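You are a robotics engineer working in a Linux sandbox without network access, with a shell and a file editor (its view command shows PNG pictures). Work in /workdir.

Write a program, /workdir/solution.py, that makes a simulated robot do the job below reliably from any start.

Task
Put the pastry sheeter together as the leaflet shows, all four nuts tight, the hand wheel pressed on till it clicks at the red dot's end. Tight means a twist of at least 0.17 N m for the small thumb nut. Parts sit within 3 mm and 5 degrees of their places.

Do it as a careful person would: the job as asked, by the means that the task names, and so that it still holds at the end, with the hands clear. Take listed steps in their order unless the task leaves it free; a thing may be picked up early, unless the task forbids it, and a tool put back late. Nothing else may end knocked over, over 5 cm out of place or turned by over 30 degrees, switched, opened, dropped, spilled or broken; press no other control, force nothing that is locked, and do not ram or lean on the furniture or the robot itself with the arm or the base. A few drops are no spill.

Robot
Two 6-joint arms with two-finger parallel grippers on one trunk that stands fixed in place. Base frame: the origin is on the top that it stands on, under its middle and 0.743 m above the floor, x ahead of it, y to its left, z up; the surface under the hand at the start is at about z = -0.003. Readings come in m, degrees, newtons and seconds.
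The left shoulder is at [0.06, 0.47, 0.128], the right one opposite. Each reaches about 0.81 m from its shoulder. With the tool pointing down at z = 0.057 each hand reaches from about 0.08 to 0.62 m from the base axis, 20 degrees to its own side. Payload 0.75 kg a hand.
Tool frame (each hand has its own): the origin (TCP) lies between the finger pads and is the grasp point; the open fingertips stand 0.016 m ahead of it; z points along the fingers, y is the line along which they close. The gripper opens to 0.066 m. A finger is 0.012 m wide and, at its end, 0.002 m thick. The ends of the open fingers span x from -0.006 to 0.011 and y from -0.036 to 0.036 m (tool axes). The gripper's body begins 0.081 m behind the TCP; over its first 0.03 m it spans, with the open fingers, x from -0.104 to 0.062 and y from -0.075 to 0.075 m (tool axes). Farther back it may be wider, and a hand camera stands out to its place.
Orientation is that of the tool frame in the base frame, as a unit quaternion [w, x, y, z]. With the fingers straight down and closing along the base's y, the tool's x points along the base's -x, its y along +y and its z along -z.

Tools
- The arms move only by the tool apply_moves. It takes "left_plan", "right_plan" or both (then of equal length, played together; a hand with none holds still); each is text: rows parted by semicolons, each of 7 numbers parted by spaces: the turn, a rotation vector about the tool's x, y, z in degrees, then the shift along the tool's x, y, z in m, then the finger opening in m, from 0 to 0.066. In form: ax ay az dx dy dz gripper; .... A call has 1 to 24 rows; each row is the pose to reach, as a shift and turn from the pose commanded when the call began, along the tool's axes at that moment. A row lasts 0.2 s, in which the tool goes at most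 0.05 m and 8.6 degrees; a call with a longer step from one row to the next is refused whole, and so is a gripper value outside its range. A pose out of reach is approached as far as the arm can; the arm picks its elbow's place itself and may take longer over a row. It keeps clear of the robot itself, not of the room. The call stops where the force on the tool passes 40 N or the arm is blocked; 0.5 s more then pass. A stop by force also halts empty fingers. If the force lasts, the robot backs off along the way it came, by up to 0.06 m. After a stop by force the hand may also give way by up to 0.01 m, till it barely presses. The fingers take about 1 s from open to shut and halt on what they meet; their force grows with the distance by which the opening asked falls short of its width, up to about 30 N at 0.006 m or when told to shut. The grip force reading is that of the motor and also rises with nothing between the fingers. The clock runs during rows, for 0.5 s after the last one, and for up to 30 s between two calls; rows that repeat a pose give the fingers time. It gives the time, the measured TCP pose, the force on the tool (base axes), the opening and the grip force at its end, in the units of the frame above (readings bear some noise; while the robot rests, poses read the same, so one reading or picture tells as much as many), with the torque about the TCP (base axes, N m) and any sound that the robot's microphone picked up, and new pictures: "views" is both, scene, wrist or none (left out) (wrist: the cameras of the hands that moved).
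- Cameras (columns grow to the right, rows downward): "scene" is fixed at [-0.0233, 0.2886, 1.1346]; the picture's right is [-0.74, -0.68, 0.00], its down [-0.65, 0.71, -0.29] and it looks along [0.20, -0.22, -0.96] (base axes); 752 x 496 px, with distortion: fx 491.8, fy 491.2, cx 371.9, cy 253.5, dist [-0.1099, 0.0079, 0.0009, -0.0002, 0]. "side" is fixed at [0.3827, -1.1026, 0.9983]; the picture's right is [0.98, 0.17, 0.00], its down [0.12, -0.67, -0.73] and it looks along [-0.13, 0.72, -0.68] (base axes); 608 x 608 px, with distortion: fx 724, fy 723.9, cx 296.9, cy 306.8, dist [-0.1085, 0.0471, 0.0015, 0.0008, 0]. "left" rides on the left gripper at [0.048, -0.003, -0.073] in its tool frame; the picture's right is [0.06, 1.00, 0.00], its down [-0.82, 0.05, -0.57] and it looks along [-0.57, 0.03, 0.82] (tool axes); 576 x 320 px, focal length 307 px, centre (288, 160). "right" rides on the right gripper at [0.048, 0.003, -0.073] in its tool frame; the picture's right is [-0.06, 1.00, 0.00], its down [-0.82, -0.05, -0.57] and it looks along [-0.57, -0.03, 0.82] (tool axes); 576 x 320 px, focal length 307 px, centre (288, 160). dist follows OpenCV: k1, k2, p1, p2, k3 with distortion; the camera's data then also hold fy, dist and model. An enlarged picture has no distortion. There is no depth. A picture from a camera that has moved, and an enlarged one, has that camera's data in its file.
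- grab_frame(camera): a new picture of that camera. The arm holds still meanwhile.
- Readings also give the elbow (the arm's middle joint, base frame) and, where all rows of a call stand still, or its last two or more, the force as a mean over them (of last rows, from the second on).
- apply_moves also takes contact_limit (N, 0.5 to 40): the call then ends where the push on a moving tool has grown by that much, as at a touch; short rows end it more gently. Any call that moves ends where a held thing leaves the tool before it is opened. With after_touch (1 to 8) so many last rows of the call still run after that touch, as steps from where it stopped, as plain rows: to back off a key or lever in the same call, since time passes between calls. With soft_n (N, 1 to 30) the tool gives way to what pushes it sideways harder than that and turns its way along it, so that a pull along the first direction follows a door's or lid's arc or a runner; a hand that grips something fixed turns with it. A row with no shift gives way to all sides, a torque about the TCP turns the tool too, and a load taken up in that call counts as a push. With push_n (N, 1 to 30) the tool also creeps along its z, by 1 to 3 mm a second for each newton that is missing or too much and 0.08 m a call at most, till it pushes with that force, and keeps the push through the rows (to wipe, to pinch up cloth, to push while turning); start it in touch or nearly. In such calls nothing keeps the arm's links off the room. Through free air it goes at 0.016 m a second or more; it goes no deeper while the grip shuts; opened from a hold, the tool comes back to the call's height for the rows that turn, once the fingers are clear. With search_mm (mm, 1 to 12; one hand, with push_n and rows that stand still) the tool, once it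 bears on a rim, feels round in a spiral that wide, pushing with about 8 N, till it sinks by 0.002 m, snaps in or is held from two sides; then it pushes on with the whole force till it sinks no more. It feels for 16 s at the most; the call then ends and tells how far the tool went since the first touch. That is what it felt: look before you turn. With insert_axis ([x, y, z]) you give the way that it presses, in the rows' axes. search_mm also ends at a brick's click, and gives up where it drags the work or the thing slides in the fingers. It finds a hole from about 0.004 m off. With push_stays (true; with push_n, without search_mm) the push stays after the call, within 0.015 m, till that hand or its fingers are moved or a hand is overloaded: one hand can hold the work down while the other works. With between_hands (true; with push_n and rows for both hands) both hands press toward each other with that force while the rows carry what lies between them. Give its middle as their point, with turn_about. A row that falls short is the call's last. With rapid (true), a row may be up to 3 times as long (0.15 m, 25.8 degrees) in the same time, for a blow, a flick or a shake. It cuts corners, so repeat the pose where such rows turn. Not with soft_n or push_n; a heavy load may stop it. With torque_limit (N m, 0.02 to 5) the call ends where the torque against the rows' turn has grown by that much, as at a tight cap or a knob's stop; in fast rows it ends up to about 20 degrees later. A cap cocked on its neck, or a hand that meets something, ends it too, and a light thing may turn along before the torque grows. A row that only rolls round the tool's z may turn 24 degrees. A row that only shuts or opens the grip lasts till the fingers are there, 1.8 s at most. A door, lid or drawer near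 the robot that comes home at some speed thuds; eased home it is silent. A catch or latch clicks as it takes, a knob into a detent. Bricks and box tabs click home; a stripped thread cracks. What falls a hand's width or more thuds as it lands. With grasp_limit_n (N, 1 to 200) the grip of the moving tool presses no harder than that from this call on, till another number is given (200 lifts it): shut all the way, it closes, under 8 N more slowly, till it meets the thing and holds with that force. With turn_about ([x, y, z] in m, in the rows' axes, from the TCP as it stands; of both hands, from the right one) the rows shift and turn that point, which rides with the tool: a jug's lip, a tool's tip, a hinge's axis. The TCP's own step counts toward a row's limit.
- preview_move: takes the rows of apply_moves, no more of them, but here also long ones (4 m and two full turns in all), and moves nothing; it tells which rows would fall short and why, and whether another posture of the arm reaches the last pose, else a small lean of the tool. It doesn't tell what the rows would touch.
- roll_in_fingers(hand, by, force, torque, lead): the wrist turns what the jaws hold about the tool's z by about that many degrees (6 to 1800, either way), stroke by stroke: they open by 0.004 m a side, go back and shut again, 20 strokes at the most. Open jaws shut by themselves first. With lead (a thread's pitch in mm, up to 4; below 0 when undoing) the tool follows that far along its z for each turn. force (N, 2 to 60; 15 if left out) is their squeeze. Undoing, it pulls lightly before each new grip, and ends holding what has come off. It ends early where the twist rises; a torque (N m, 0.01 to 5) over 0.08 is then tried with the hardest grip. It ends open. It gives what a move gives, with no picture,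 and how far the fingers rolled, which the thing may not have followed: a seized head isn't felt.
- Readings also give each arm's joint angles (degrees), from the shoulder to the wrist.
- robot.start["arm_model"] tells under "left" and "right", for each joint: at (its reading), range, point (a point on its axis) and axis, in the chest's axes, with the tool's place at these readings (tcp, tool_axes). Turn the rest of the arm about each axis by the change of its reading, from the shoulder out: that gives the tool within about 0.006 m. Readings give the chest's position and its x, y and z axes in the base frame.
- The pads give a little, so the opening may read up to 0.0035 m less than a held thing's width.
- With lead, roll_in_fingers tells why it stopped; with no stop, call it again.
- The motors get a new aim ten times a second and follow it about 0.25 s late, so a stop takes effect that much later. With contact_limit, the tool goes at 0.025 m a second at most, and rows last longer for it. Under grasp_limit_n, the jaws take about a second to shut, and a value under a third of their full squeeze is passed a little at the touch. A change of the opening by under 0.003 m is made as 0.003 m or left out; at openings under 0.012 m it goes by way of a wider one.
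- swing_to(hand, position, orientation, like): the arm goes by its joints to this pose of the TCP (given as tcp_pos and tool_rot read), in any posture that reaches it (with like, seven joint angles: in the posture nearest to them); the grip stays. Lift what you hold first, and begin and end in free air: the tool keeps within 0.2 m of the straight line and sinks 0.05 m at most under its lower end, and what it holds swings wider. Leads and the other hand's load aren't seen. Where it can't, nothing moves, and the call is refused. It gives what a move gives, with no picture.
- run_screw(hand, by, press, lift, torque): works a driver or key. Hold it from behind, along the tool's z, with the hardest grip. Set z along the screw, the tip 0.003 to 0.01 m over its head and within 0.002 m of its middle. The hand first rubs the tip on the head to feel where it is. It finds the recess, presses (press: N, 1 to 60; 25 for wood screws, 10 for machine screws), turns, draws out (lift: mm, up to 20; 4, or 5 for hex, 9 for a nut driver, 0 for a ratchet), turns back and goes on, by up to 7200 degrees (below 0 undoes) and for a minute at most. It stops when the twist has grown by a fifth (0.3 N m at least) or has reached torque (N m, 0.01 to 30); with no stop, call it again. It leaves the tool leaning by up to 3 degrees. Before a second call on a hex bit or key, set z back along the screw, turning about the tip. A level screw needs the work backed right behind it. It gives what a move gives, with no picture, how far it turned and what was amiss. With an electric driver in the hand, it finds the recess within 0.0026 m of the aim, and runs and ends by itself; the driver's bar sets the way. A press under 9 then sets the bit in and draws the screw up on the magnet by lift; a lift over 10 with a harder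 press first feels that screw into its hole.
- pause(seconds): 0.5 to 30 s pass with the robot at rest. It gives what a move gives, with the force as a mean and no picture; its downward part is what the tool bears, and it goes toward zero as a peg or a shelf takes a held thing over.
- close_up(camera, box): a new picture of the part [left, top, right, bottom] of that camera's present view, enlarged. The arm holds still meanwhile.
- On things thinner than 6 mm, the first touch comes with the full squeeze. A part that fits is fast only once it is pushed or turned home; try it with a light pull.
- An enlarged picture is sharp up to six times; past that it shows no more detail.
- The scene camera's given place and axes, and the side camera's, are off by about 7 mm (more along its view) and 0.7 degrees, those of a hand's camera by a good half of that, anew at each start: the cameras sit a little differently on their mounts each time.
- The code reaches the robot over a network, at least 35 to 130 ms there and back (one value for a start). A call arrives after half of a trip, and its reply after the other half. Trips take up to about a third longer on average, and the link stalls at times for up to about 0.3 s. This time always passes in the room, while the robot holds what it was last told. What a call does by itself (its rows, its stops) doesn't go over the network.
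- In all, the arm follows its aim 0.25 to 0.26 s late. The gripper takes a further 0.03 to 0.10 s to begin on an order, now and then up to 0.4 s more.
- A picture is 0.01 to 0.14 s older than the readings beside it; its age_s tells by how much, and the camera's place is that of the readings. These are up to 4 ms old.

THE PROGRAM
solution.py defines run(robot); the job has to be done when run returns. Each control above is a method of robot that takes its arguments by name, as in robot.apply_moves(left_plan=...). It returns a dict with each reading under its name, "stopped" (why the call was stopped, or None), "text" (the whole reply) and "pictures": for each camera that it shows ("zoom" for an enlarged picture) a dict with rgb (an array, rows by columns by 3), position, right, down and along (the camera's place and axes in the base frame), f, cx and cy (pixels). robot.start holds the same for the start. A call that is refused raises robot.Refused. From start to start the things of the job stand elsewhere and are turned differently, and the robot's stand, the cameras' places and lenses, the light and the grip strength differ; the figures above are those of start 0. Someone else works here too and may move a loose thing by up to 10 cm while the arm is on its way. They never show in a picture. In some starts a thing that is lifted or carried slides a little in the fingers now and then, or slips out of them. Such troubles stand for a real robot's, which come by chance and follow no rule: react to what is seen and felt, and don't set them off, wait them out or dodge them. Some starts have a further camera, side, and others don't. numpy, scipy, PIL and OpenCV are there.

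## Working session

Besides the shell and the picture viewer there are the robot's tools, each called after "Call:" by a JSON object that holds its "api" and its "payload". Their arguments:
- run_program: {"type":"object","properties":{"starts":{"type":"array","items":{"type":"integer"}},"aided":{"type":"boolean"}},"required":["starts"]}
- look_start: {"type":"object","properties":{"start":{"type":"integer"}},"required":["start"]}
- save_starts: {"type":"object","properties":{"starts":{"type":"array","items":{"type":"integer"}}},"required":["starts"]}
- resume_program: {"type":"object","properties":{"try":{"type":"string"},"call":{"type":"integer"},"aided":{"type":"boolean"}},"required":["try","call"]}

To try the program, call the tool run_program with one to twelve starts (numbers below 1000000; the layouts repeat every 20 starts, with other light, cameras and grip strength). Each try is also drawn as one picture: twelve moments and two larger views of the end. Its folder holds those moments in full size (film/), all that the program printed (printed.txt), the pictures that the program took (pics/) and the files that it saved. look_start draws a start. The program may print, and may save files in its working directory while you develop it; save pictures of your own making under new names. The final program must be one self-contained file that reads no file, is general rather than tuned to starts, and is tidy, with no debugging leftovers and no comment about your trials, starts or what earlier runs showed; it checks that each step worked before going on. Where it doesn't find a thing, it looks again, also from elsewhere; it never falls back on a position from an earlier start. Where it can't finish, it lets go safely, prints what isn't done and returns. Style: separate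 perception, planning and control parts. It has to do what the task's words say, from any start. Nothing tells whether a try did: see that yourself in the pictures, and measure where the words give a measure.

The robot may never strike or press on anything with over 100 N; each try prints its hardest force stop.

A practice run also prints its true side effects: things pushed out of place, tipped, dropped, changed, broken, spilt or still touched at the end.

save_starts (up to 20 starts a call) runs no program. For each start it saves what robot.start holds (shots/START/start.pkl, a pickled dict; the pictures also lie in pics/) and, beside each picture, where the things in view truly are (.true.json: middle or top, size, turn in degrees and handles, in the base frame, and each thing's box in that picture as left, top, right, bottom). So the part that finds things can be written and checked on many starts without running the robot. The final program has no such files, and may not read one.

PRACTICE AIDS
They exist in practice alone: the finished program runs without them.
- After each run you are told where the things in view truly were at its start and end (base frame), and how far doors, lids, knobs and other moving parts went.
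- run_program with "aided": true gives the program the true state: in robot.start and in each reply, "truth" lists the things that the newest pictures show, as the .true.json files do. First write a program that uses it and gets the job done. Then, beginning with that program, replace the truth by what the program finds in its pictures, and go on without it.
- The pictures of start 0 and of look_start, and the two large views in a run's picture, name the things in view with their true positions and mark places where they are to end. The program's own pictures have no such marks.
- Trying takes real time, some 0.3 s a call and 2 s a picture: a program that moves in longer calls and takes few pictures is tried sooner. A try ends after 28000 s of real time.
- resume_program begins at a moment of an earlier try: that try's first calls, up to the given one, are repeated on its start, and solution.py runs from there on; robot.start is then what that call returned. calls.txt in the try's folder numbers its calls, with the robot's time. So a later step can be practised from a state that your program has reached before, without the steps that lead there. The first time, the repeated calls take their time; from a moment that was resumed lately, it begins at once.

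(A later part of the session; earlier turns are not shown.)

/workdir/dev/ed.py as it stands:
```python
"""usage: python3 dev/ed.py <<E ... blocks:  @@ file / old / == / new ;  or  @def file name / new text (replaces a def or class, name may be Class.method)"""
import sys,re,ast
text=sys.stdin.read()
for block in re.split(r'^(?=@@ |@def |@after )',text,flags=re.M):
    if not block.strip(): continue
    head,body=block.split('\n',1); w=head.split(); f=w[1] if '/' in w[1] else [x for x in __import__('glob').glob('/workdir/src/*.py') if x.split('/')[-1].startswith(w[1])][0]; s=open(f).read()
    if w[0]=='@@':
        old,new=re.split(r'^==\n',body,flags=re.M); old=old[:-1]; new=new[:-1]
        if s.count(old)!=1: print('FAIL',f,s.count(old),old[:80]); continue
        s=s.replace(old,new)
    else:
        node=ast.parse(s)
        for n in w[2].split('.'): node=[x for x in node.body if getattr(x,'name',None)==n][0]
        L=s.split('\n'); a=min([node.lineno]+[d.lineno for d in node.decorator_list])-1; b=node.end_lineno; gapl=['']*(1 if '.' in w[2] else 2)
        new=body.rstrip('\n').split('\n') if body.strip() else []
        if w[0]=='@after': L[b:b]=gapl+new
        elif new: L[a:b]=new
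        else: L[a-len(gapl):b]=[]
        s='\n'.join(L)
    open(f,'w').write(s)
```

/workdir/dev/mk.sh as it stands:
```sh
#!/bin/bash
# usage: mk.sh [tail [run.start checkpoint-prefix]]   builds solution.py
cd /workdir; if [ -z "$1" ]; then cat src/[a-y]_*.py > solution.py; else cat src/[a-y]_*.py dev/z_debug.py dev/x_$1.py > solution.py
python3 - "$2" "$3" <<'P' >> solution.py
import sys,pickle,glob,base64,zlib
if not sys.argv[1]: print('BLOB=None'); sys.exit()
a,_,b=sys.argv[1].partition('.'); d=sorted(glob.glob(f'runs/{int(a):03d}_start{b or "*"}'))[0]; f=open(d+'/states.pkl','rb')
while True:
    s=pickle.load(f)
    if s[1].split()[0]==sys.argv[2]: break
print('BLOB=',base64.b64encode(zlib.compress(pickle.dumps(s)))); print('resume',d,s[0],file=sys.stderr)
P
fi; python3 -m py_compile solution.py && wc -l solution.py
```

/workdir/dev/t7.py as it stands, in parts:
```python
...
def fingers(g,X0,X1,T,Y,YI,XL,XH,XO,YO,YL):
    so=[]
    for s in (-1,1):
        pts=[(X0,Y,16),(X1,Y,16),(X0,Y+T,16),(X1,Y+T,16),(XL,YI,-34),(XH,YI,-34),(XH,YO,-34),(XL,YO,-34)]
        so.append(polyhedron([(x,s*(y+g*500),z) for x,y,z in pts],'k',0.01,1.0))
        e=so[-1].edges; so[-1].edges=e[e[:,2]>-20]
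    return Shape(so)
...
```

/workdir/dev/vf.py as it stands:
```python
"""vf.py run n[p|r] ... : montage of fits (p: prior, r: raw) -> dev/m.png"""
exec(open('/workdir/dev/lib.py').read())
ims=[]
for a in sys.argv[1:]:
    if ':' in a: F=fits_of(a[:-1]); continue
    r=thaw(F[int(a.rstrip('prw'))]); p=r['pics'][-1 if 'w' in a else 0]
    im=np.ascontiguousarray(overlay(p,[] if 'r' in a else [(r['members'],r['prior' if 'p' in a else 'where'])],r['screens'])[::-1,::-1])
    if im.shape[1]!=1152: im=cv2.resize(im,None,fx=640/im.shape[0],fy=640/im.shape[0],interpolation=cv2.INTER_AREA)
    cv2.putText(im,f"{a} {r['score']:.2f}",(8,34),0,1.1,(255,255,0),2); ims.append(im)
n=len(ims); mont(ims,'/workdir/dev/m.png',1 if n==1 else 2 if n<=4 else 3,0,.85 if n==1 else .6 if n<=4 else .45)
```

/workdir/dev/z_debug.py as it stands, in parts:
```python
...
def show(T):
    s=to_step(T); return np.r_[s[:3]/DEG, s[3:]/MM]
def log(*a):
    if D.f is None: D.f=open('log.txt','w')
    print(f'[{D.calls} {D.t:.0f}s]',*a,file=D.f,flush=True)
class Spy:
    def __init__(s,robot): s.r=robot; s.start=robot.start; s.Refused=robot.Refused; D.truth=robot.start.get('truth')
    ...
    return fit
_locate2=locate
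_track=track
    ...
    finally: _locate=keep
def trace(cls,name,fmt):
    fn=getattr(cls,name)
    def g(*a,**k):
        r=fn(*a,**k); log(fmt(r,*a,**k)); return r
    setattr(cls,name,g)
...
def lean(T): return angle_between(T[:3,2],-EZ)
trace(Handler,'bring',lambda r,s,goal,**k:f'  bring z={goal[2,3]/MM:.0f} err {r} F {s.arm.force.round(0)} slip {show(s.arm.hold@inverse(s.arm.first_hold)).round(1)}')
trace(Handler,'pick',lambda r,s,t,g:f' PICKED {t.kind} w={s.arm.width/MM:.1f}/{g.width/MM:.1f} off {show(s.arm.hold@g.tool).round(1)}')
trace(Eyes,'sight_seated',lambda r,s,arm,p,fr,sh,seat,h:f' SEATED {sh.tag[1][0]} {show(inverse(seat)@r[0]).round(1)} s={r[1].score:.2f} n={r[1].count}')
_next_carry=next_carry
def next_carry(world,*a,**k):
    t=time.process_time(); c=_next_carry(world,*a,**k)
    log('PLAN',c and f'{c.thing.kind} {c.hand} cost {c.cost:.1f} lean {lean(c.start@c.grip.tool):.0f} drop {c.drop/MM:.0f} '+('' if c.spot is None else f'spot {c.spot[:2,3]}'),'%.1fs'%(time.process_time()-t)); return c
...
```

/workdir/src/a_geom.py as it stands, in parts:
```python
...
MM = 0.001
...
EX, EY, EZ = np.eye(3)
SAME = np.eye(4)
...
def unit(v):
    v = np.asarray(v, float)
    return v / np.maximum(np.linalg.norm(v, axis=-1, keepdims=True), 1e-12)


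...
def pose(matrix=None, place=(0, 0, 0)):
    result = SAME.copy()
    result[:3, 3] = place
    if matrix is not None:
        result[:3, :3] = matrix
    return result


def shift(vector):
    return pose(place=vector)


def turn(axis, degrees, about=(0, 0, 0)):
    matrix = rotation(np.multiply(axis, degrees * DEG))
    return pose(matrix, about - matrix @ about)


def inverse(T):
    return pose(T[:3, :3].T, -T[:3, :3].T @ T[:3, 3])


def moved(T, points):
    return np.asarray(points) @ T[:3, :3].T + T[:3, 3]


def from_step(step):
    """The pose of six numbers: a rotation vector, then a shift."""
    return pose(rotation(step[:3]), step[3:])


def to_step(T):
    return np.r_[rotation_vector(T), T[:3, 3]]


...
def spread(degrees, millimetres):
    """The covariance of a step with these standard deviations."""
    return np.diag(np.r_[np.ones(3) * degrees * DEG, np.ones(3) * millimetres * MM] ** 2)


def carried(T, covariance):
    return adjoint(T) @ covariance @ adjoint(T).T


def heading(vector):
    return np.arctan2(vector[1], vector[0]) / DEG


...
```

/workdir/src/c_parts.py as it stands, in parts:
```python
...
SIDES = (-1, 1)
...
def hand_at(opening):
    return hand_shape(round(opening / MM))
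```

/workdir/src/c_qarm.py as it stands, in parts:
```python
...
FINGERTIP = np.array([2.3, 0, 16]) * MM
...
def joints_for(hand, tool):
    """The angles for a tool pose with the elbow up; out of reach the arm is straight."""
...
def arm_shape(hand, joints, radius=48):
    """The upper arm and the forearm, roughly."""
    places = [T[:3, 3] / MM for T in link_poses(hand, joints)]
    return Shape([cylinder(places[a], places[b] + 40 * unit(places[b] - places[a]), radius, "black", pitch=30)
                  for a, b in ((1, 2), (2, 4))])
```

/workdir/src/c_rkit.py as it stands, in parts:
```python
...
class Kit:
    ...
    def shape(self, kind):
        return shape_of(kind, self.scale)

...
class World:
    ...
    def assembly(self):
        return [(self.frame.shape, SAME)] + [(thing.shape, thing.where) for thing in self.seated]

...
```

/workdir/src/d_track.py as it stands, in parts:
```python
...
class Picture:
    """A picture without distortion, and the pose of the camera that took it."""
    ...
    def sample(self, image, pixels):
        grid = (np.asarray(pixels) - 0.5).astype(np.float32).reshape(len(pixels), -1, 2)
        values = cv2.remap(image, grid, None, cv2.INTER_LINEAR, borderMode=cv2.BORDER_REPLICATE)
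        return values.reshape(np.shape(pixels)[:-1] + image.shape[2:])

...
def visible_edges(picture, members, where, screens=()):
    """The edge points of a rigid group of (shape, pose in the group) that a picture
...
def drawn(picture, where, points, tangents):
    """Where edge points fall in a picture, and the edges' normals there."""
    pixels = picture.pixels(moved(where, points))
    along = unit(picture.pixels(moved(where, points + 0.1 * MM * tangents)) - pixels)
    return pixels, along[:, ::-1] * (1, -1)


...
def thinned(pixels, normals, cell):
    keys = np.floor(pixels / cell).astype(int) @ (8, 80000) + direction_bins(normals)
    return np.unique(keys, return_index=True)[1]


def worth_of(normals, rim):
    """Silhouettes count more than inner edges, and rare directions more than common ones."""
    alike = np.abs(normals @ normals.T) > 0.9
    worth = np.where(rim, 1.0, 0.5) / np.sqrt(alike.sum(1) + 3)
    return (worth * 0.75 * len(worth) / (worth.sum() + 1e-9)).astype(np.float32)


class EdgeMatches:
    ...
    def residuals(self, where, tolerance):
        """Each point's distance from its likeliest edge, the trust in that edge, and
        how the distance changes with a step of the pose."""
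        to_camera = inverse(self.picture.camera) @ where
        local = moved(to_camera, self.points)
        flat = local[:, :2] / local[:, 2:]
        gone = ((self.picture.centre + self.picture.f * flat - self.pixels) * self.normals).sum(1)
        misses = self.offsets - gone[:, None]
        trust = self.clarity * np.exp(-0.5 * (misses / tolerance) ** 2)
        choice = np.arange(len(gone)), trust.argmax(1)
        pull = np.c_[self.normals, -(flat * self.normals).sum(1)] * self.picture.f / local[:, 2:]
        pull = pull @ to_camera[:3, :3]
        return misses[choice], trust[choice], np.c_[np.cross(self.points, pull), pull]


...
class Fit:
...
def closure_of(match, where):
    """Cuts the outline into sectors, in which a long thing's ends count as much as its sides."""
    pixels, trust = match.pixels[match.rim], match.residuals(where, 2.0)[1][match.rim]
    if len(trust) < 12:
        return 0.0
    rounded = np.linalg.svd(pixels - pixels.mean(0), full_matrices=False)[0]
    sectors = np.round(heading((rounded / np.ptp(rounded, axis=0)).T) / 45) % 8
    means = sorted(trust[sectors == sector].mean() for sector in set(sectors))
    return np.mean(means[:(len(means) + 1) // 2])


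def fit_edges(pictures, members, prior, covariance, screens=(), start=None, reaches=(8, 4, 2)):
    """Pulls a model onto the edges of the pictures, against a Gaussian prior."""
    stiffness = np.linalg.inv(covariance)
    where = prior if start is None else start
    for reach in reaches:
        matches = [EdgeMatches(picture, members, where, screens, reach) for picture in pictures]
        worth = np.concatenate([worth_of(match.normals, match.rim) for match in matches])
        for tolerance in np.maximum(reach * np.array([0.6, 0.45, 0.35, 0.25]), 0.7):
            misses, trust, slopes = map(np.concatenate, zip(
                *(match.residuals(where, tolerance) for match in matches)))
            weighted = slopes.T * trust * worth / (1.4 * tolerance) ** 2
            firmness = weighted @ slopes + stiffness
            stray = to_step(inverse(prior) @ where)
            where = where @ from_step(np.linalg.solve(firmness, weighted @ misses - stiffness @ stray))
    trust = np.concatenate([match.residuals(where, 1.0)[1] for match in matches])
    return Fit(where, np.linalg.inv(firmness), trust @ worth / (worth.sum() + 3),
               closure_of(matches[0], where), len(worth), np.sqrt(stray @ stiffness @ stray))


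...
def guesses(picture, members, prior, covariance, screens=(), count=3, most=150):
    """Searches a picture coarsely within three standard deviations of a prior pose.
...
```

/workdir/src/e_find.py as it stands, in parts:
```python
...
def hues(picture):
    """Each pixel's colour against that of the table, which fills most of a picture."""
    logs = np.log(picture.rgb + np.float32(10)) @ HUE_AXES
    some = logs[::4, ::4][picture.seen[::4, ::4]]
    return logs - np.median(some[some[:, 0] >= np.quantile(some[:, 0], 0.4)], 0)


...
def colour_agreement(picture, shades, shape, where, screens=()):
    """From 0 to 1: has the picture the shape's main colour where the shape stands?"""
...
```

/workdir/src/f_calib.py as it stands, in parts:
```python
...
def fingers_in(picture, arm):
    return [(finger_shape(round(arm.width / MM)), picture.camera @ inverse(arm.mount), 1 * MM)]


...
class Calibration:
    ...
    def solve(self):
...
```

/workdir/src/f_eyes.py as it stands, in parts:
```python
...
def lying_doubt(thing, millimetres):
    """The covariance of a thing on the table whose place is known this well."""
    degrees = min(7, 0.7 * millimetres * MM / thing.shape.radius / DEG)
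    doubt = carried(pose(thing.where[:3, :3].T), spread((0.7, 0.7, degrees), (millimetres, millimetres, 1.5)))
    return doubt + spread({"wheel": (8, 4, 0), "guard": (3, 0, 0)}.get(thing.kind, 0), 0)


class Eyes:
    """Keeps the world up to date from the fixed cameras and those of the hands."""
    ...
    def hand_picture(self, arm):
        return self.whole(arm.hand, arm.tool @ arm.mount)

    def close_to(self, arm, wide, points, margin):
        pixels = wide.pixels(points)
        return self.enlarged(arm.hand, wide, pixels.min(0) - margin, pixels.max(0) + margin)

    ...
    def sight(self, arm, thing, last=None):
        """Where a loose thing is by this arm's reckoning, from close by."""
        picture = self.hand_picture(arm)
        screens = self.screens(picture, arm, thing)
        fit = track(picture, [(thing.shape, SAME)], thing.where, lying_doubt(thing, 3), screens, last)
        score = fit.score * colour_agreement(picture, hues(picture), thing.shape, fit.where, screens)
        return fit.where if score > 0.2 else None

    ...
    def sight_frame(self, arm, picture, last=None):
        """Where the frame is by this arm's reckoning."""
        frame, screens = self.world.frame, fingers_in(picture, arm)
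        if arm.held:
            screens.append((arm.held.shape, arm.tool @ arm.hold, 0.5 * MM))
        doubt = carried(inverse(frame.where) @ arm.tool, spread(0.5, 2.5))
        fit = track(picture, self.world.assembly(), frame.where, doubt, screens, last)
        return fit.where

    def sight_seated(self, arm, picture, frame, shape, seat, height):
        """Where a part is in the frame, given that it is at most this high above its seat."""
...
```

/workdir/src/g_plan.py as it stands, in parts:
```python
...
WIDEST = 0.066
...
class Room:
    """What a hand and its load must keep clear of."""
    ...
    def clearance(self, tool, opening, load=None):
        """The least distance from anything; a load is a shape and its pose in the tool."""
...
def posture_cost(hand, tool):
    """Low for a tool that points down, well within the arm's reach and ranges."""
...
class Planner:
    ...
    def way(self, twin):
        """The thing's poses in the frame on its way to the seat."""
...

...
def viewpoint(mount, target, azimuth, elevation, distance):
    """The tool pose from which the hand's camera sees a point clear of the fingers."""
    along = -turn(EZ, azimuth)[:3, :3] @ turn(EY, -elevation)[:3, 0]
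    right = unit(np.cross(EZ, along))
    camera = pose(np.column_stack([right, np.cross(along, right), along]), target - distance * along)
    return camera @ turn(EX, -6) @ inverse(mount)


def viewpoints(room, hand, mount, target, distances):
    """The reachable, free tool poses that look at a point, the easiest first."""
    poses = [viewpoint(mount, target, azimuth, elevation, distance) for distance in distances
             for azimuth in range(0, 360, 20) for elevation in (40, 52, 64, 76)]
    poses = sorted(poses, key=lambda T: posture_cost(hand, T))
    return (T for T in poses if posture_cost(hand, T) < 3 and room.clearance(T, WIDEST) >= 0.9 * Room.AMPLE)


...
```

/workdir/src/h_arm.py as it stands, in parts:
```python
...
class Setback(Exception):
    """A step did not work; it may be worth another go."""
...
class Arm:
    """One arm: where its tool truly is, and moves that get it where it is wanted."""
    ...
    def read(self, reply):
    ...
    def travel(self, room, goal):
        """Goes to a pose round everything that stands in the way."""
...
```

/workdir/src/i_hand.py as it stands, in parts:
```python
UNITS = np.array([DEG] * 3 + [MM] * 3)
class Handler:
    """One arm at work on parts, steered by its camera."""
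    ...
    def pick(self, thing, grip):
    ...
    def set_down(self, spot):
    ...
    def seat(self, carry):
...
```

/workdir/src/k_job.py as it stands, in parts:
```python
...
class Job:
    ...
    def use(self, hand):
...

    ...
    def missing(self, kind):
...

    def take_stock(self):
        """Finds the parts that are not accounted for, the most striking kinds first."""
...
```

View /workdir/dev/m.png

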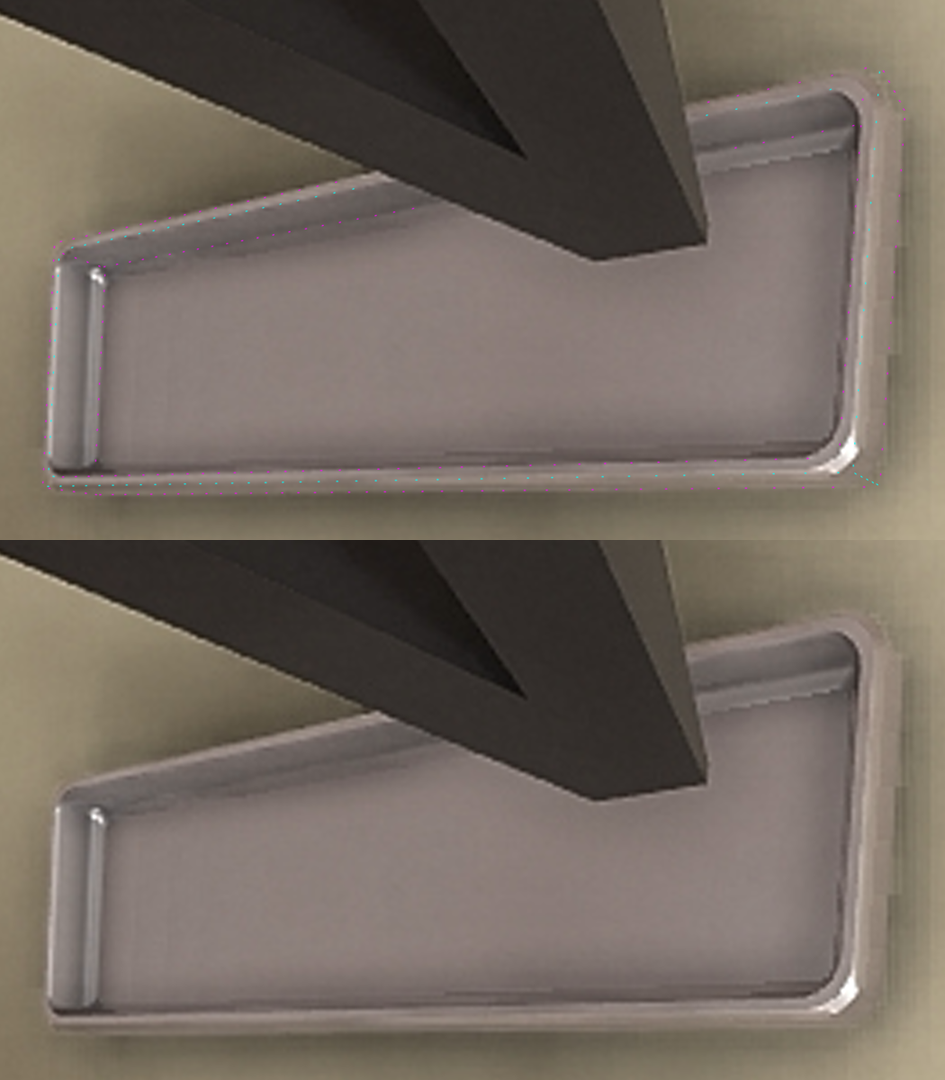

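```bash
cd /workdir && python3 dev/ed.py <<'E'
@@ f_eyes
        return fit.score * colour_agreement(wide
==
        return fit.closure * colour_agreement(wide
@@ f_eyes
        score = fit.score * colour_agreement(picture
==
        score = fit.closure * colour_agreement(picture
@@ k_job
things) > 0.3 for
==
things) > 0.25 for
@def k_job Job.fit
    def fit(self, kind, seat):
        for _ in range(8):
            try:
                if self.advance(kind, seat):
                    return
            except Setback as setback:
                self.recover(setback)
        raise Setback(f"the {kind} could not be fitted")

    def recover(self, setback):
        if any(arm.held for arm in self.arms.values()):
            raise setback

    def advance(self, kind, seat):
        """Carries a part once; tells whether it is in its seat now."""
        if self.missing(kind):
            self.take_stock()
        carry = next_carry(self.world, [thing for thing in self.world.loose if thing.kind == kind], seat)
        if carry is None:
            raise Setback(f"no hand can bring a {kind} to its place")
        handler = Handler(self.use(carry.hand), self.eyes)
        carry.thing.where = carry.start
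        handler.pick(carry.thing, carry.grip)
        if carry.spot is None:
            handler.seat(carry)
        else:
            handler.set_down(carry.spot)
        return carry.spot is None
@@ dev/z_debug.py
def lean(T)
==
def _setback(s,m): Exception.__init__(s,m); log('SETBACK',m)
Setback.__init__=_setback
def lean(T)
E
dev/mk.sh go 15 survey
```

```text
2211 solution.pyresume runs/015_start20 116
```

Call:
{"api": "resume_program", "payload": {"try": "015_start20", "call": 116, "aided": true}}

```text
start 20: the program ran to its end; ended at 226 s after 86 calls; force stops 0; side effects: sh pan is still touched; picture: runs/016_start20/film.png
truly, at the start (base frame, m): sheeter frame middle [0.304, 0.019, 0.057], turned 77.0 degrees; flour pan middle [0.368, 0.251, 0.003], turned 101.0 degrees; brass bearing middle [0.403, -0.157, 0.005], turned -148.0 degrees; brass bearing middle [0.226, -0.429, 0.005], turned -28.0 degrees; blue gap block middle [0.141, -0.154, 0.015], turned 168.0 degrees; blue gap block middle [0.263, -0.53, 0.015], turned 116.0 degrees; black bearing middle [0.543, -0.331, 0.008], turned 10.0 degrees; black bearing middle [0.407, -0.314, 0.008], turned 71.0 degrees; steel drive roller middle [0.111, 0.271, 0.019], turned -34.0 degrees; white upper roller middle [0.171, 0.242, 0.019], turned 146.0 degrees; clamp bar middle [0.307, -0.167, 0.002], turned -83.0 degrees; feed board middle [0.48, 0.247, 0.02], turned 91.0 degrees; clamp bar middle [0.461, -0.159, 0.002], turned -179.0 degrees; feed board middle [0.362, 0.475, 0.02], turned -165.0 degrees; finger guard middle [0.141, -0.023, 0.019], turned -101.0 degrees; small thumb nut middle [0.335, -0.232, 0.004], turned -125.0 degrees
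truly, at the end (base frame, m): sheeter frame middle [0.304, 0.019, 0.057], turned 77.0 degrees; flour pan middle [0.304, 0.024, 0.016], turned 77.0 degrees; brass bearing middle [0.403, -0.157, 0.005], turned -148.0 degrees; brass bearing middle [0.226, -0.429, 0.005], turned -28.0 degrees; blue gap block middle [0.141, -0.154, 0.015], turned 168.0 degrees; blue gap block middle [0.263, -0.53, 0.015], turned 116.0 degrees; black bearing middle [0.543, -0.331, 0.008], turned 10.0 degrees; black bearing middle [0.407, -0.314, 0.008], turned 71.0 degrees; steel drive roller middle [0.111, 0.271, 0.019], turned -34.0 degrees; white upper roller middle [0.171, 0.242, 0.019], turned 146.0 degrees; clamp bar middle [0.307, -0.167, 0.002], turned -83.0 degrees; feed board middle [0.48, 0.247, 0.02], turned 91.0 degrees; clamp bar middle [0.461, -0.159, 0.002], turned -179.0 degrees; feed board middle [0.362, 0.475, 0.02], turned -165.0 degrees; finger guard middle [0.141, -0.023, 0.019], turned -101.0 degrees; small thumb nut middle [0.335, -0.232, 0.004], turned -125.0 degrees
```

```bash
cd /workdir && ls runs | tail -1; grep -v "fit#" runs/016*/log.txt | cut -c1-170 | head -60
```

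```text
016_start20
[116 0s] PLAN pan left cost 2.2 lean 0 drop 0  0.3s
[120 166s] SETBACK the pan is not where it was
[134 175s]  IDENT pan 0.42 [385.05 313.5 ]
[134 175s] PLAN pan left cost 2.2 lean 0 drop 0  0.2s
[150 189s]  PICKED pan w=42.0/42.8 off [ 2.  -0.7 -0.1 -0.2 -0.5  0.8]
[154 195s]   bring z=127 err [-0.12 -0.16 -0.18  0.19 -0.51  0.89] F [-1.  4. -2.] slip [ 2.5 -0.2 -0.3 -0.5 -0.4  0.5]
[156 198s]   bring z=53 err [ 1.79 -8.18 -1.84  2.16  1.07  2.99] F [ 1. -2.  1.] slip [ 0.9 -8.2  1.4  0.5  0.3 -3.4]
[158 199s]   bring z=53 err [-1.01 -2.29  3.32 -1.05 -2.2  -1.02] F [ 2. -5. -1.] slip [  2.2 -10.4  -1.8   2.1  -0.8  -1.7]
[160 200s]   bring z=53 err [ 1.7  -1.26 -0.45 -0.89  1.55  0.59] F [ 2. -5. -1.] slip [  0.3 -11.8  -1.7   1.2  -1.3  -1.6]
[162 202s]   bring z=17 err [-1.68 -2.05 -0.98  1.87  0.9   0.73] F [-1.  0.  2.] slip [  2.  -14.2  -0.7  -1.4  -0.2  -0.7]
[164 203s]   bring z=17 err [ 2.18  0.89  0.21  1.01 -1.21 -0.77] F [ 0. -1.  2.] slip [ -0.1 -13.2  -1.1  -1.5  -0.9  -1.5]
[166 204s]   bring z=11 err [-0.06  1.97  0.28  0.6  -1.87  3.  ] F [ 2. -3.  0.] slip [ -0.1 -11.7  -1.1  -1.7  -0.9  -1.3]
[168 205s]   bring z=17 err [-0.79 -1.39 -0.26 -1.64 -1.92 -0.15] F [-1.  4. -1.] slip [  0.5 -13.3  -0.5   1.2  -0.9  -1.1]
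[170 207s]   bring z=17 err [-0.15 -0.25 -0.   -0.06 -0.16 -0.65] F [ 2. -5. -2.] slip [  0.5 -13.5  -0.3   1.6  -0.9  -0.9]
[172 208s]   bring z=11 err [ 0.38  0.7   0.17  0.38 -0.12  3.04] F [-1. -0.  5.] slip [  0.1 -13.2  -0.7   0.6  -1.   -1.2]
[174 209s]   bring z=17 err [-0.31 -0.83 -0.29 -0.36 -0.12 -0.39] F [-0. -1. -3.] slip [  0.4 -14.   -0.4   1.9  -1.   -1. ]
[176 210s]   bring z=11 err [ 0.51  0.27  0.14  0.05 -0.24  3.1 ] F [-0.  0.  8.] slip [ -0.  -13.7  -0.6   1.3  -1.1  -1.2]
[178 212s]   bring z=17 err [ 0.19 -0.02 -0.1  -0.17  2.14  1.21] F [ 1. -2. -2.] slip [  0.1 -13.5  -0.6   1.2  -1.   -1.2]
[180 213s]   bring z=17 err [-0.71 -0.24 -0.11 -0.39 -2.79  0.21] F [-3.  4. -1.] slip [  0.3 -13.9  -0.4   1.7  -1.   -1.1]
[182 214s]   bring z=17 err [-0.08  0.16 -0.13 -0.17  0.94  0.52] F [ 2. -5. -2.] slip [  0.4 -13.9  -0.4   1.7  -1.   -1.1]
[184 215s]   bring z=11 err [-0.48  0.   -0.21 -0.89 -0.71  3.16] F [-0.  1.  3.] slip [  0.5 -14.2  -0.4   1.8  -1.   -1.1]
[186 216s]   bring z=17 err [ 0.95  2.02  0.99  2.6  -0.19 -0.51] F [ 0. -1. -3.] slip [ -0.3 -12.1  -1.2  -1.6  -1.   -1.6]
[188 217s]   bring z=17 err [-1.47  1.69 -2.77  0.66  2.7   1.72] F [-2.  3.  1.] slip [  0.9 -10.4   1.5  -1.6   1.7  -3.5]
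[190 219s]   bring z=17 err [-0.36  1.15 -0.19 -0.34 -1.34  1.74] F [-2.  4.  1.] slip [ 0.8 -9.6  1.5 -1.8  1.7 -3.2]
[192 220s]   bring z=11 err [-0.48 -0.54  1.76 -4.64 -4.84  2.89] F [-2.  5.  3.] slip [  1.1 -10.4  -0.2   1.4  -0.8  -0.9]
[194 221s]   bring z=17 err [ 0.04 -0.47  0.18 -0.87  1.79 -1.72] F [ 2. -4. -2.] slip [  1.2 -10.6  -0.1   1.4  -0.8  -0.8]
[196 222s]   bring z=17 err [-0.09 -0.09 -0.08 -0.51  2.09 -0.69] F [ 1. -5. -1.] slip [  1.2 -10.6  -0.1   1.4  -0.8  -0.8]
[198 223s]   bring z=17 err [ 0.22  0.29 -0.2  -0.52  1.49 -0.1 ] F [-3.  3.  1.] slip [  1.3 -10.5  -0.1   1.3  -0.8  -0.8]
[200 224s]   bring z=17 err [-0.16 -0.15  0.09 -0.43 -0.51  0.17] F [-2.  3. -1.] slip [  1.3 -10.6  -0.1   1.4  -0.8  -0.8]
[202 226s]   bring z=11 err [-0.08 -0.52 -0.09 -0.46 -0.68  3.03] F [-1. -0.  4.] slip [  1.2 -11.1  -0.1   1.5  -0.8  -0.9]
[202 226s] SETBACK the pan does not go in
[202 226s] Traceback (most recent call last):
  File "solution.py", line 2209, in run
    job.fit(kind,seat); checkpoint(job,f'{len(w.seated)} {kind}')
    ~~~~~~~^^^^^^^^^^^
  File "solution.py", line 2076, in fit
    self.recover(setback)
    ~~~~~~~~~~~~^^^^^^^^^
  File "solution.py", line 2081, in recover
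    raise setback
  File "solution.py", line 2073, in fit
    if self.advance(kind, seat):
       ~~~~~~~~~~~~^^^^^^^^^^^^
  File "solution.py", line 2094, in advance
    handler.seat(carry)
    ~~~~~~~~~~~~^^^^^^^
  File "solution.py", line 1960, in seat
    raise Setback(f"the {carry.thing.kind} does not go in")
<run_path>.Setback: the pan does not go in
```

```bash
cd /workdir && grep "fit#" runs/016*/log.txt | sed -n '4,16p' | cut -c1-130; python3 dev/vf.py 16: 8 11 12 13 14 15 24 25 25r
```

```text
[137 180s]    fit#4 pan s=0.45/0.39 n=204 st=1.6 [ 0.13 -0.08  0.36 -1.18 -3.9   1.12]
[139 181s]    fit#5 pan s=0.45/0.52 n=206 st=2.3 [-0.13  0.57  0.34 -1.11 -5.78  1.3 ]
[141 182s]    fit#6 pan s=0.51/0.49 n=204 st=1.6 [ 0.12  0.41  0.36 -1.3  -2.68  1.88]
[143 184s]    fit#7 pan s=0.52/0.47 n=214 st=1.2 [ 0.42 -0.39  0.06 -1.55 -2.04  0.61]
[145 185s]    fit#8 pan s=0.50/0.50 n=214 st=1.5 [ 0.6  -0.46  0.07 -2.51 -1.98  0.52]
[147 186s]    fit#9 pan s=0.50/0.50 n=215 st=1.7 [ 0.79 -0.55 -0.03 -2.52 -1.84  0.76]
[150 189s]    fit#10 pan s=0.52/0.48 n=210 st=1.7 [-1.99 -0.64  0.09  0.64 -1.16 -0.99]
[152 194s]    fit#11 pan s=0.53/0.47 n=209 st=1.9 [-2.4  -0.15  0.29  0.57 -1.26 -0.51]
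[152 194s]    fit#12 frame s=0.51/0.46 n=126 st=0.4 [-0.02 -0.07 -0.02  1.16 -0.08  0.14]
[154 195s]    fit#13 pan s=0.54/0.50 n=208 st=1.9 [-2.47 -0.19  0.28  0.54 -1.26 -0.52]
[154 195s]    fit#14 frame s=0.56/0.61 n=125 st=0.5 [-0.03 -0.15 -0.03  1.3  -0.2   0.02]
[156 198s]    fit#15 pan s=0.34/0.42 n=212 st=3.4 [-0.86 -8.23 -1.41  2.31  0.08  3.28]
[156 198s]    fit#16 frame s=0.53/0.44 n=113 st=0.7 [-0.23 -0.12 -0.15  0.92 -0.47 -0.29]
```

View /workdir/dev/m.png

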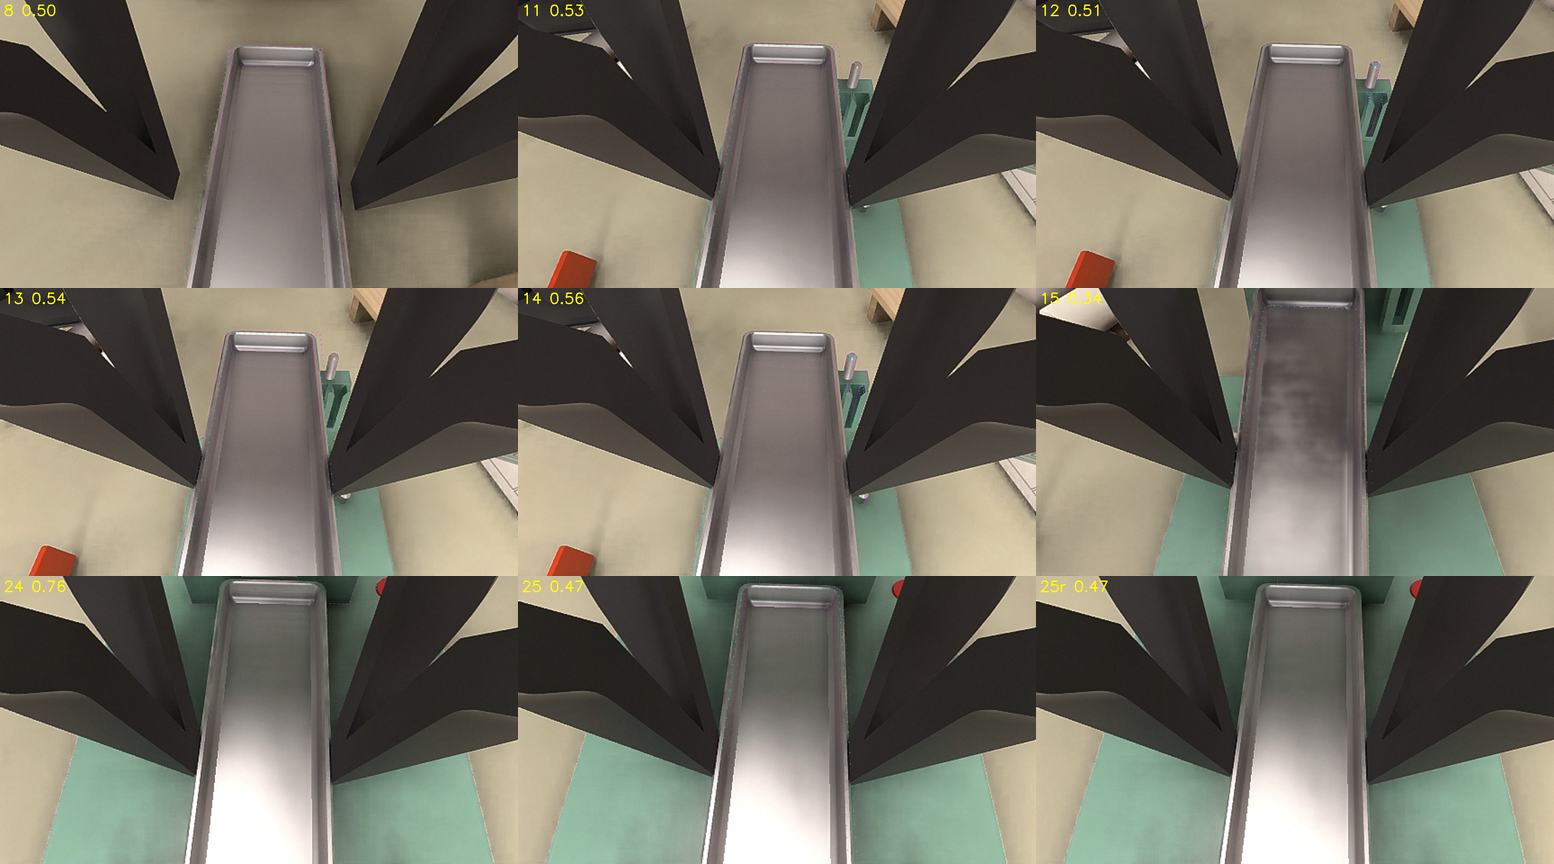

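```bash
cd /workdir && python3 dev/ed.py <<'E'
@@ a_geom
import functools
==
import copy
import functools
@after d_track Picture.pixels
    def taken_from(self, camera):
        other = copy.copy(self)
        other.camera = camera
        return other
@def d_track EdgeMatches
class Drawing:
    """The edge points of a model that a picture should show.

    A model is off by the same amount all along an edge, so all the points
    together count for no more than a few independent ones."""
    INDEPENDENT, MODEL_ERROR = 12, 0.15 * MM

    def __init__(self, picture, members, where, screens):
        points, tangents, rim = visible_edges(picture, members, where, screens)
        pixels, normals = drawn(picture, where, points, tangents)
        keep = thinned(pixels, normals, 3)
        self.picture, self.points, self.rim = picture, points[keep], rim[keep]
        self.pixels, self.normals = pixels[keep], normals[keep]
        self.worth = worth_of(self.normals, self.rim)
        depths = moved(inverse(picture.camera) @ where, self.points)[:, 2]
        self.weights = (self.worth * self.INDEPENDENT / (self.worth.sum() + 25)
                        / (0.3 ** 2 + (self.MODEL_ERROR * picture.f / depths) ** 2))

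    def shifts(self, where):
        """How far each point has gone across its edge, and how that changes with the pose."""
        to_camera = inverse(self.picture.camera) @ where
        local = moved(to_camera, self.points)
        flat = local[:, :2] / local[:, 2:]
        gone = ((self.picture.centre + self.picture.f * flat - self.pixels) * self.normals).sum(1)
        pull = np.c_[self.normals, -(flat * self.normals).sum(1)] * self.picture.f / local[:, 2:]
        pull = pull @ to_camera[:3, :3]
        return gone, np.c_[np.cross(self.points, pull), pull]

    def firmness(self, where):
        slopes = self.shifts(where)[1]
        return slopes.T * self.weights @ slopes


class EdgeMatches(Drawing):
    """For each point of a drawing, the edges of the picture that lie near it."""
    CHOICES = 4

    def __init__(self, picture, members, where, screens, reach):
        super().__init__(picture, members, where, screens)
        self.offsets = self.clarity = np.zeros((0, self.CHOICES))
        if len(self.points):
            self._search(int(reach) + 2)

    def _search(self, reach):
        across = np.arange(-reach - 1, reach + 2)[None, :, None, None] * self.normals[:, None, None]
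        tangents = (self.normals[:, ::-1] * (1, -1))[:, None, None]
        grid = self.pixels[:, None, None] + across + np.arange(-2, 3)[:, None] * tangents
        tones = self.picture.sample(self.picture.tones, grid)
        profile = tones.mean(2)
        slope = np.linalg.norm(profile[:, 2:] - profile[:, :-2], axis=2) / 2
        sideways = np.linalg.norm(tones[:, 1:-1, 3:].sum(2) - tones[:, 1:-1, :2].sum(2), axis=2) / 6
        before, here, after = slope[:, :-2], slope[:, 1:-1], slope[:, 2:]
        strongest = cv2.dilate(slope, np.ones((1, 7), np.uint8))[:, 1:-1]
        peak = (here > before) & (here >= after) & (here > 0.3 * strongest)
        peak &= here > 2 * sideways[:, 1:-1]
        floor = max(1.5, 2.5 * np.quantile(slope, 0.3))
        clarity = peak * here ** 2 / (here ** 2 + floor ** 2) * np.sqrt(here / (strongest + 1e-6))
        offsets = np.arange(1 - reach, reach) + 0.5 * (after - before) / np.maximum(
            2 * here - before - after, 1e-6)
        best = np.argsort(-clarity, axis=1)[:, :self.CHOICES]
        self.clarity = np.take_along_axis(clarity, best, 1)
        self.offsets = np.where(self.clarity > 0, np.take_along_axis(offsets, best, 1), 99)

    def residuals(self, where, tolerance):
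        """Each point's distance from its likeliest edge, the trust in that edge, and
        how the distance changes with a step of the pose."""
        gone, slopes = self.shifts(where)
        misses = self.offsets - gone[:, None]
        trust = self.clarity * np.exp(-0.5 * (misses / tolerance) ** 2)
        choice = np.arange(len(gone)), trust.argmax(1)
        return misses[choice], trust[choice], slopes

    def closure(self, where):
        """Cuts the outline into sectors, in which a long thing's ends count as much as its
        sides, and tells how well the weaker half of them agrees with the picture."""
        pixels, trust = self.pixels[self.rim], self.residuals(where, 2.0)[1][self.rim]
        if len(trust) < 12:
            return 0.0
        rounded = np.linalg.svd(pixels - pixels.mean(0), full_matrices=False)[0]
        sectors = np.round(heading((rounded / (np.ptp(rounded, axis=0) + 1e-9)).T) / 45) % 8
        means = sorted(trust[sectors == sector].mean() for sector in set(sectors))
        return np.mean(means[:(len(means) + 1) // 2])
@def d_track closure_of
@def d_track fit_edges
def fit_edges(pictures, members, prior, covariance, screens=(), start=None, reaches=(8, 4, 2)):
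    """Pulls a model onto the edges of the pictures, against a Gaussian prior."""
    stiffness = np.linalg.inv(covariance)
    where = prior if start is None else start
    for reach in reaches:
        matches = [EdgeMatches(picture, members, where, screens, reach) for picture in pictures]
        weights = np.concatenate([match.weights for match in matches])
        for tolerance in np.maximum(reach * np.array([0.6, 0.45, 0.35, 0.25]), 0.9):
            misses, trust, slopes = map(np.concatenate, zip(
                *(match.residuals(where, tolerance) for match in matches)))
            weighted = slopes.T * trust * weights * 2 / tolerance
            firmness = weighted @ slopes + stiffness
            stray = to_step(inverse(prior) @ where)
            where = where @ from_step(np.linalg.solve(firmness, weighted @ misses - stiffness @ stray))
    trust = np.concatenate([match.residuals(where, 1.0)[1] for match in matches])
    worth = np.concatenate([match.worth for match in matches])
    return Fit(where, np.linalg.inv(firmness), trust @ worth / (worth.sum() + 3),
               matches[0].closure(where), len(worth), np.sqrt(stray @ stiffness @ stray))
@def d_track locate
def locate(pictures, members, prior, covariance, screens=(), count=3, most=150, slack=0, last=None):
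    """The best fit of a model near a prior pose.

    The first picture serves the search, which is wider than the prior by the slack.
    The pose in which the model was last seen gets a try as well."""
    starts = [start for _, start in guesses(pictures[0], members, prior, covariance + slack, screens, count, most)]
    fits = [fit_edges(pictures[:1], members, prior, covariance + slack, screens, start, (6, 3))
            for start in starts + [prior if last is None else last]]
    best = max(fits, key=lambda fit: fit.score - 0.002 * fit.strain ** 2)
    reaches = (3, 2) if len(pictures) == 1 else (8, 4, 2)
    return fit_edges(pictures, members, prior, covariance, screens, best.where, reaches)
@def d_track track
@def f_eyes Eyes.sight
    def sight(self, arm, thing, last=None):
        """Where a loose thing is by this arm's reckoning, from close by."""
        picture = self.hand_picture(arm)
        screens = self.screens(picture, arm, thing)
        fit = locate([picture], [(thing.shape, SAME)], thing.where, lying_doubt(thing, 3), screens, last=last)
        score = fit.closure * colour_agreement(picture, hues(picture), thing.shape, fit.where, screens)
        return fit.where if score > 0.2 else None
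@def f_eyes Eyes.sight_held
    @staticmethod
    def sight_held(arm, picture, screens=()):
        """Measures how the thing sits in the fingers; it may have slid or swivelled between them."""
        pads = inverse(arm.hold) @ shift(0.5 * FINGERTIP)
        doubt = carried(pads, spread((1.5, 3, 1.5), (2, 0.8, 2)))
        slack = carried(pads, spread((0, 5, 0), (2, 0, 3)))
        fit = locate([picture], [(arm.held.shape, SAME)], arm.tool @ arm.grip.squared(arm.hold), doubt,
                     fingers_in(picture, arm) + list(screens), slack=slack, last=arm.tool @ arm.hold)
        arm.hold = inverse(arm.tool) @ fit.where
        return fit
@def f_eyes Eyes.sight_frame
    def sight_frame(self, arm, pictures, last=None):
        """Where the frame is by this arm's reckoning."""
        frame, screens = self.world.frame, self.screens(pictures[0], arm, self.world.frame)
        if arm.held:
            screens.append((arm.held.shape, arm.tool @ arm.hold, 0.5 * MM))
        doubt = carried(inverse(frame.where) @ arm.tool, spread(0.5, 2.5))
        return locate(pictures, self.world.assembly(), frame.where, doubt, screens, count=2, most=40, last=last)
@def f_eyes Eyes.sight_seated
@after f_eyes Eyes
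class Watch:
    """The camera of a hand at rest, trained on the frame. All poses here are in the frame."""

    def __init__(self, eyes, arm):
        self.eyes, self.arm, self.world = eyes, arm, eyes.world
        frame, wide = self.world.frame, eyes.hand_picture(arm)
        close = eyes.close_to(arm, wide, moved(frame.where, frame.shape.points), 5)
        fit = eyes.sight_frame(arm, [wide, close])
        self.wide = wide.taken_from(inverse(fit.where) @ wide.camera)

    def find(self, shape, prior, doubt, screens=()):
        picture = self.eyes.close_to(self.arm, self.wide, moved(prior, shape.points), 25)
        screens = fingers_in(picture, self.arm) + list(screens)
        nudge = fit_edges([picture], self.world.assembly(), SAME, spread((0.03, 0.03, 0.3), (0.5, 0.5, 0.2)),
                          screens + [(shape, prior, 2 * MM)])
        picture.camera = inverse(nudge.where) @ picture.camera
        screens += [(other, T, 0.0) for other, T in self.world.assembly()]
        return locate([picture], [(shape, SAME)], prior, doubt, screens, slack=spread(1.5, 2))
@after c_rkit Grip
XXX
@@ c_rkit
    cost: float


XXX
==
    cost: float

    def squared(self, hold):
        """A thing's pose in the tool once the shut fingers have centred it between them."""
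        return from_step(to_step(hold @ self.tool) * (0, 1, 0, 1, 0, 1)) @ inverse(self.tool)
@@ h_arm
        self.held = None
        self.first_hold = self.hold = None  # its pose in the tool when it was gripped, and now
==
        self.held = self.grip = self.hold = None    # the thing in the fingers; hold is its pose in the tool
@after h_arm Arm.load
    def bodies(self, tool=None, berth=0.02):
        """The arm as an obstacle for the other one."""
        tool = self.tool if tool is None else tool
        return [(hand_at(self.width), tool, berth), (arm_shape(self.hand, joints_for(self.hand, tool)), SAME, berth)]
@def g_plan viewpoints
def viewpoints(room, hand, mount, target, distances, elevations=(40, 52, 64, 76)):
    """The reachable, free tool poses that look at a point, the easiest first."""
    poses = [viewpoint(mount, target, azimuth, elevation, distance, upright) for distance in distances
             for azimuth in range(0, 360, 20) for elevation in elevations for upright in SIDES]
    ranked = sorted(((posture_cost(hand, T), T) for T in poses), key=lambda entry: entry[0])
    return (T for cost, T in ranked if cost < 3 and room.clearance(T, WIDEST) >= 0.9 * Room.AMPLE)


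def lookout(room, arm, picture, shape, poses, play, known):
    """The tool pose from which an arm's camera best measures a part at these poses.

    Known is how firmly the part's pose is known without it."""
    screens = [(other, T, 0.0) for other, T, _ in room.bodies]
    target = np.mean([moved(T, shape.middle) for T in poses], 0)

    def vagueness(tool):
        view = picture.taken_from(tool @ arm.mount)
        drawings = [Drawing(view, [(shape, SAME)], T, screens + fingers_in(view, arm)) for T in poses]
        return 0.02 * posture_cost(arm.hand, tool) + max(
            np.linalg.norm(np.sqrt(np.diag(np.linalg.inv(known + drawing.firmness(T)))) / play)
            + 10 / (len(drawing.points) + 1) for drawing, T in zip(drawings, poses))

    options = list(viewpoints(room, arm.hand, arm.mount, target, (0.19, 0.25, 0.32, 0.42), (15, 28, 42, 58)))
    return min(options[::len(options) // 60 + 1], key=vagueness, default=None)
@def g_plan viewpoint
def viewpoint(mount, target, azimuth, elevation, distance, upright):
    """The tool pose from which the hand's camera sees a point clear of the fingers."""
    along = -turn(EZ, azimuth)[:3, :3] @ turn(EY, -elevation)[:3, 0]
    right = upright * unit(np.cross(along, EZ))
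    camera = pose(np.column_stack([right, np.cross(along, right), along]), target - distance * along)
    return camera @ turn(EX, -6) @ inverse(mount)
@@ i_hand
        slip = to_step(inverse(arm.tool) @ seen @ grip.tool) * (0, 1, 0, 1, 0, 1)
==
        hold = grip.squared(inverse(arm.tool) @ seen)
@@ i_hand
        arm.held, arm.hold = thing, from_step(slip) @ inverse(grip.tool)
        arm.first_hold = arm.hold
==
        arm.held, arm.grip, arm.hold = thing, grip, hold
@def i_hand Handler.__init__
    def __init__(self, arm, other, eyes):
        self.arm, self.hand, self.other, self.eyes, self.world = arm, arm.hand, other, eyes, eyes.world
        self.frame = self.world.frame.where     # by this arm's reckoning
        self.watch = None
@def i_hand Handler.measure
    def post_watch(self, way, play):
        """Brings the other hand to where it sees the held part well at these poses in the frame."""
        arm, world = self.arm, self.world
        poses = [world.frame.where @ T for T in way]
        room = Room(world, more=[body for T in poses for body in arm.bodies(T @ inverse(arm.hold))], margin=0.01)
        picture = self.eyes.hand_picture(arm)
        where = arm.tool @ arm.hold
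        own = Drawing(picture, [(arm.held.shape, SAME)], where, fingers_in(picture, arm)).firmness(where)
        known = np.linalg.inv(np.linalg.inv(own + np.linalg.inv(spread(3, 3))) + spread(0.7, 0.5))
        tool = lookout(room, self.other, picture, arm.held.shape, poses, UNITS * play, known)
        if tool is None:
            raise Setback("the other hand finds no place to watch from")
        self.other.travel(Room(world, more=arm.bodies()), tool)
        self.watch = Watch(self.eyes, self.other)

    def in_the_way(self):
        return [(hand_at(self.arm.width), inverse(self.frame) @ self.arm.tool, 1.5 * MM)]

    def measure(self):
        """Where the held part is in the frame, by both hands' cameras."""
        arm, picture = self.arm, self.eyes.hand_picture(self.arm)
        held = self.eyes.sight_held(arm, picture, [(shape, self.frame @ T, 0.5 * MM) for shape, T in self.world.assembly()])
        frame = self.eyes.sight_frame(arm, [picture], self.frame)
        own = inverse(frame.where) @ held.where
        unsure = held.covariance + spread(0.7, 0.3)
        doubt = unsure + carried(inverse(own), frame.covariance)
        where = self.watch.find(arm.held.shape, own, doubt, self.in_the_way()).where
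        arm.hold = arm.hold @ from_step(unsure @ np.linalg.solve(doubt, to_step(inverse(own) @ where)))
        self.frame = arm.tool @ arm.hold @ inverse(where)
        return where
@@ i_hand
        arm.travel(Room(self.world), self.world.frame.where @ way[0] @ inverse(arm.hold))
==
        self.post_watch([way[0], way[-1]], part.play)
        arm.travel(Room(self.world, more=self.other.bodies()), self.world.frame.where @ way[0] @ inverse(arm.hold))
@@ i_hand
        picture = self.eyes.hand_picture(arm)
        self.frame = self.eyes.sight_frame(arm, picture, self.frame)
        thing.where, fit = self.eyes.sight_seated(arm, picture, self.frame, thing.shape, carry.seat, carry.drop)
==
        thing.where = self.watch.find(thing.shape, carry.seat, spread(1.5, (1, 1.5, 2)), self.in_the_way()).where
@@ k_job
Handler(self.use(carry.hand), self.eyes)
==
Handler(self.use(carry.hand), self.arms[OTHER[carry.hand]], self.eyes)
@@ a_geom
HANDS = ("left", "right")
==
HANDS = ("left", "right")
OTHER = {"left": "right", "right": "left"}
@@ k_job
room or Room(self.world)
==
room or Room(self.world, more=self.arms[OTHER[arm.hand]].bodies())
E
python3 - <<'E'
s=open('/workdir/dev/z_debug.py').read()
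a=s.index('_locate2=locate'); b=s.index('def trace(')
s=s[:a]+s[b:]
s=s.replace("s.arm.hold@inverse(s.arm.first_hold)","s.arm.hold@s.arm.grip.tool")
a=s.index("trace(Eyes,'sight_seated'"); b=s.index('\n',a)
s=s[:a]+"trace(Handler,'seat',lambda r,s,c:f' SEATED {c.thing.kind} {show(inverse(c.seat)@c.thing.where).round(1)}')"+s[b:]
open('/workdir/dev/z_debug.py','w').write(s)
E
cat > dev/lg.sh <<'E'
#!/bin/bash
# lg.sh [run] : compact log
d=$(ls -d /workdir/runs/${1:-*}* | tail -1); echo $d; grep -v "fit#\|^    [ ~^a-z]\|^$\|CHECKPOINT\|IDENT" $d/log.txt | tr -s ' ' | sed 's/\[ /[/g; s/ \]/]/g' | cut -c1-190
E
chmod +x dev/lg.sh; dev/mk.sh go 15 survey
```

```text
2292 solution.pyresume runs/015_start20 116
```

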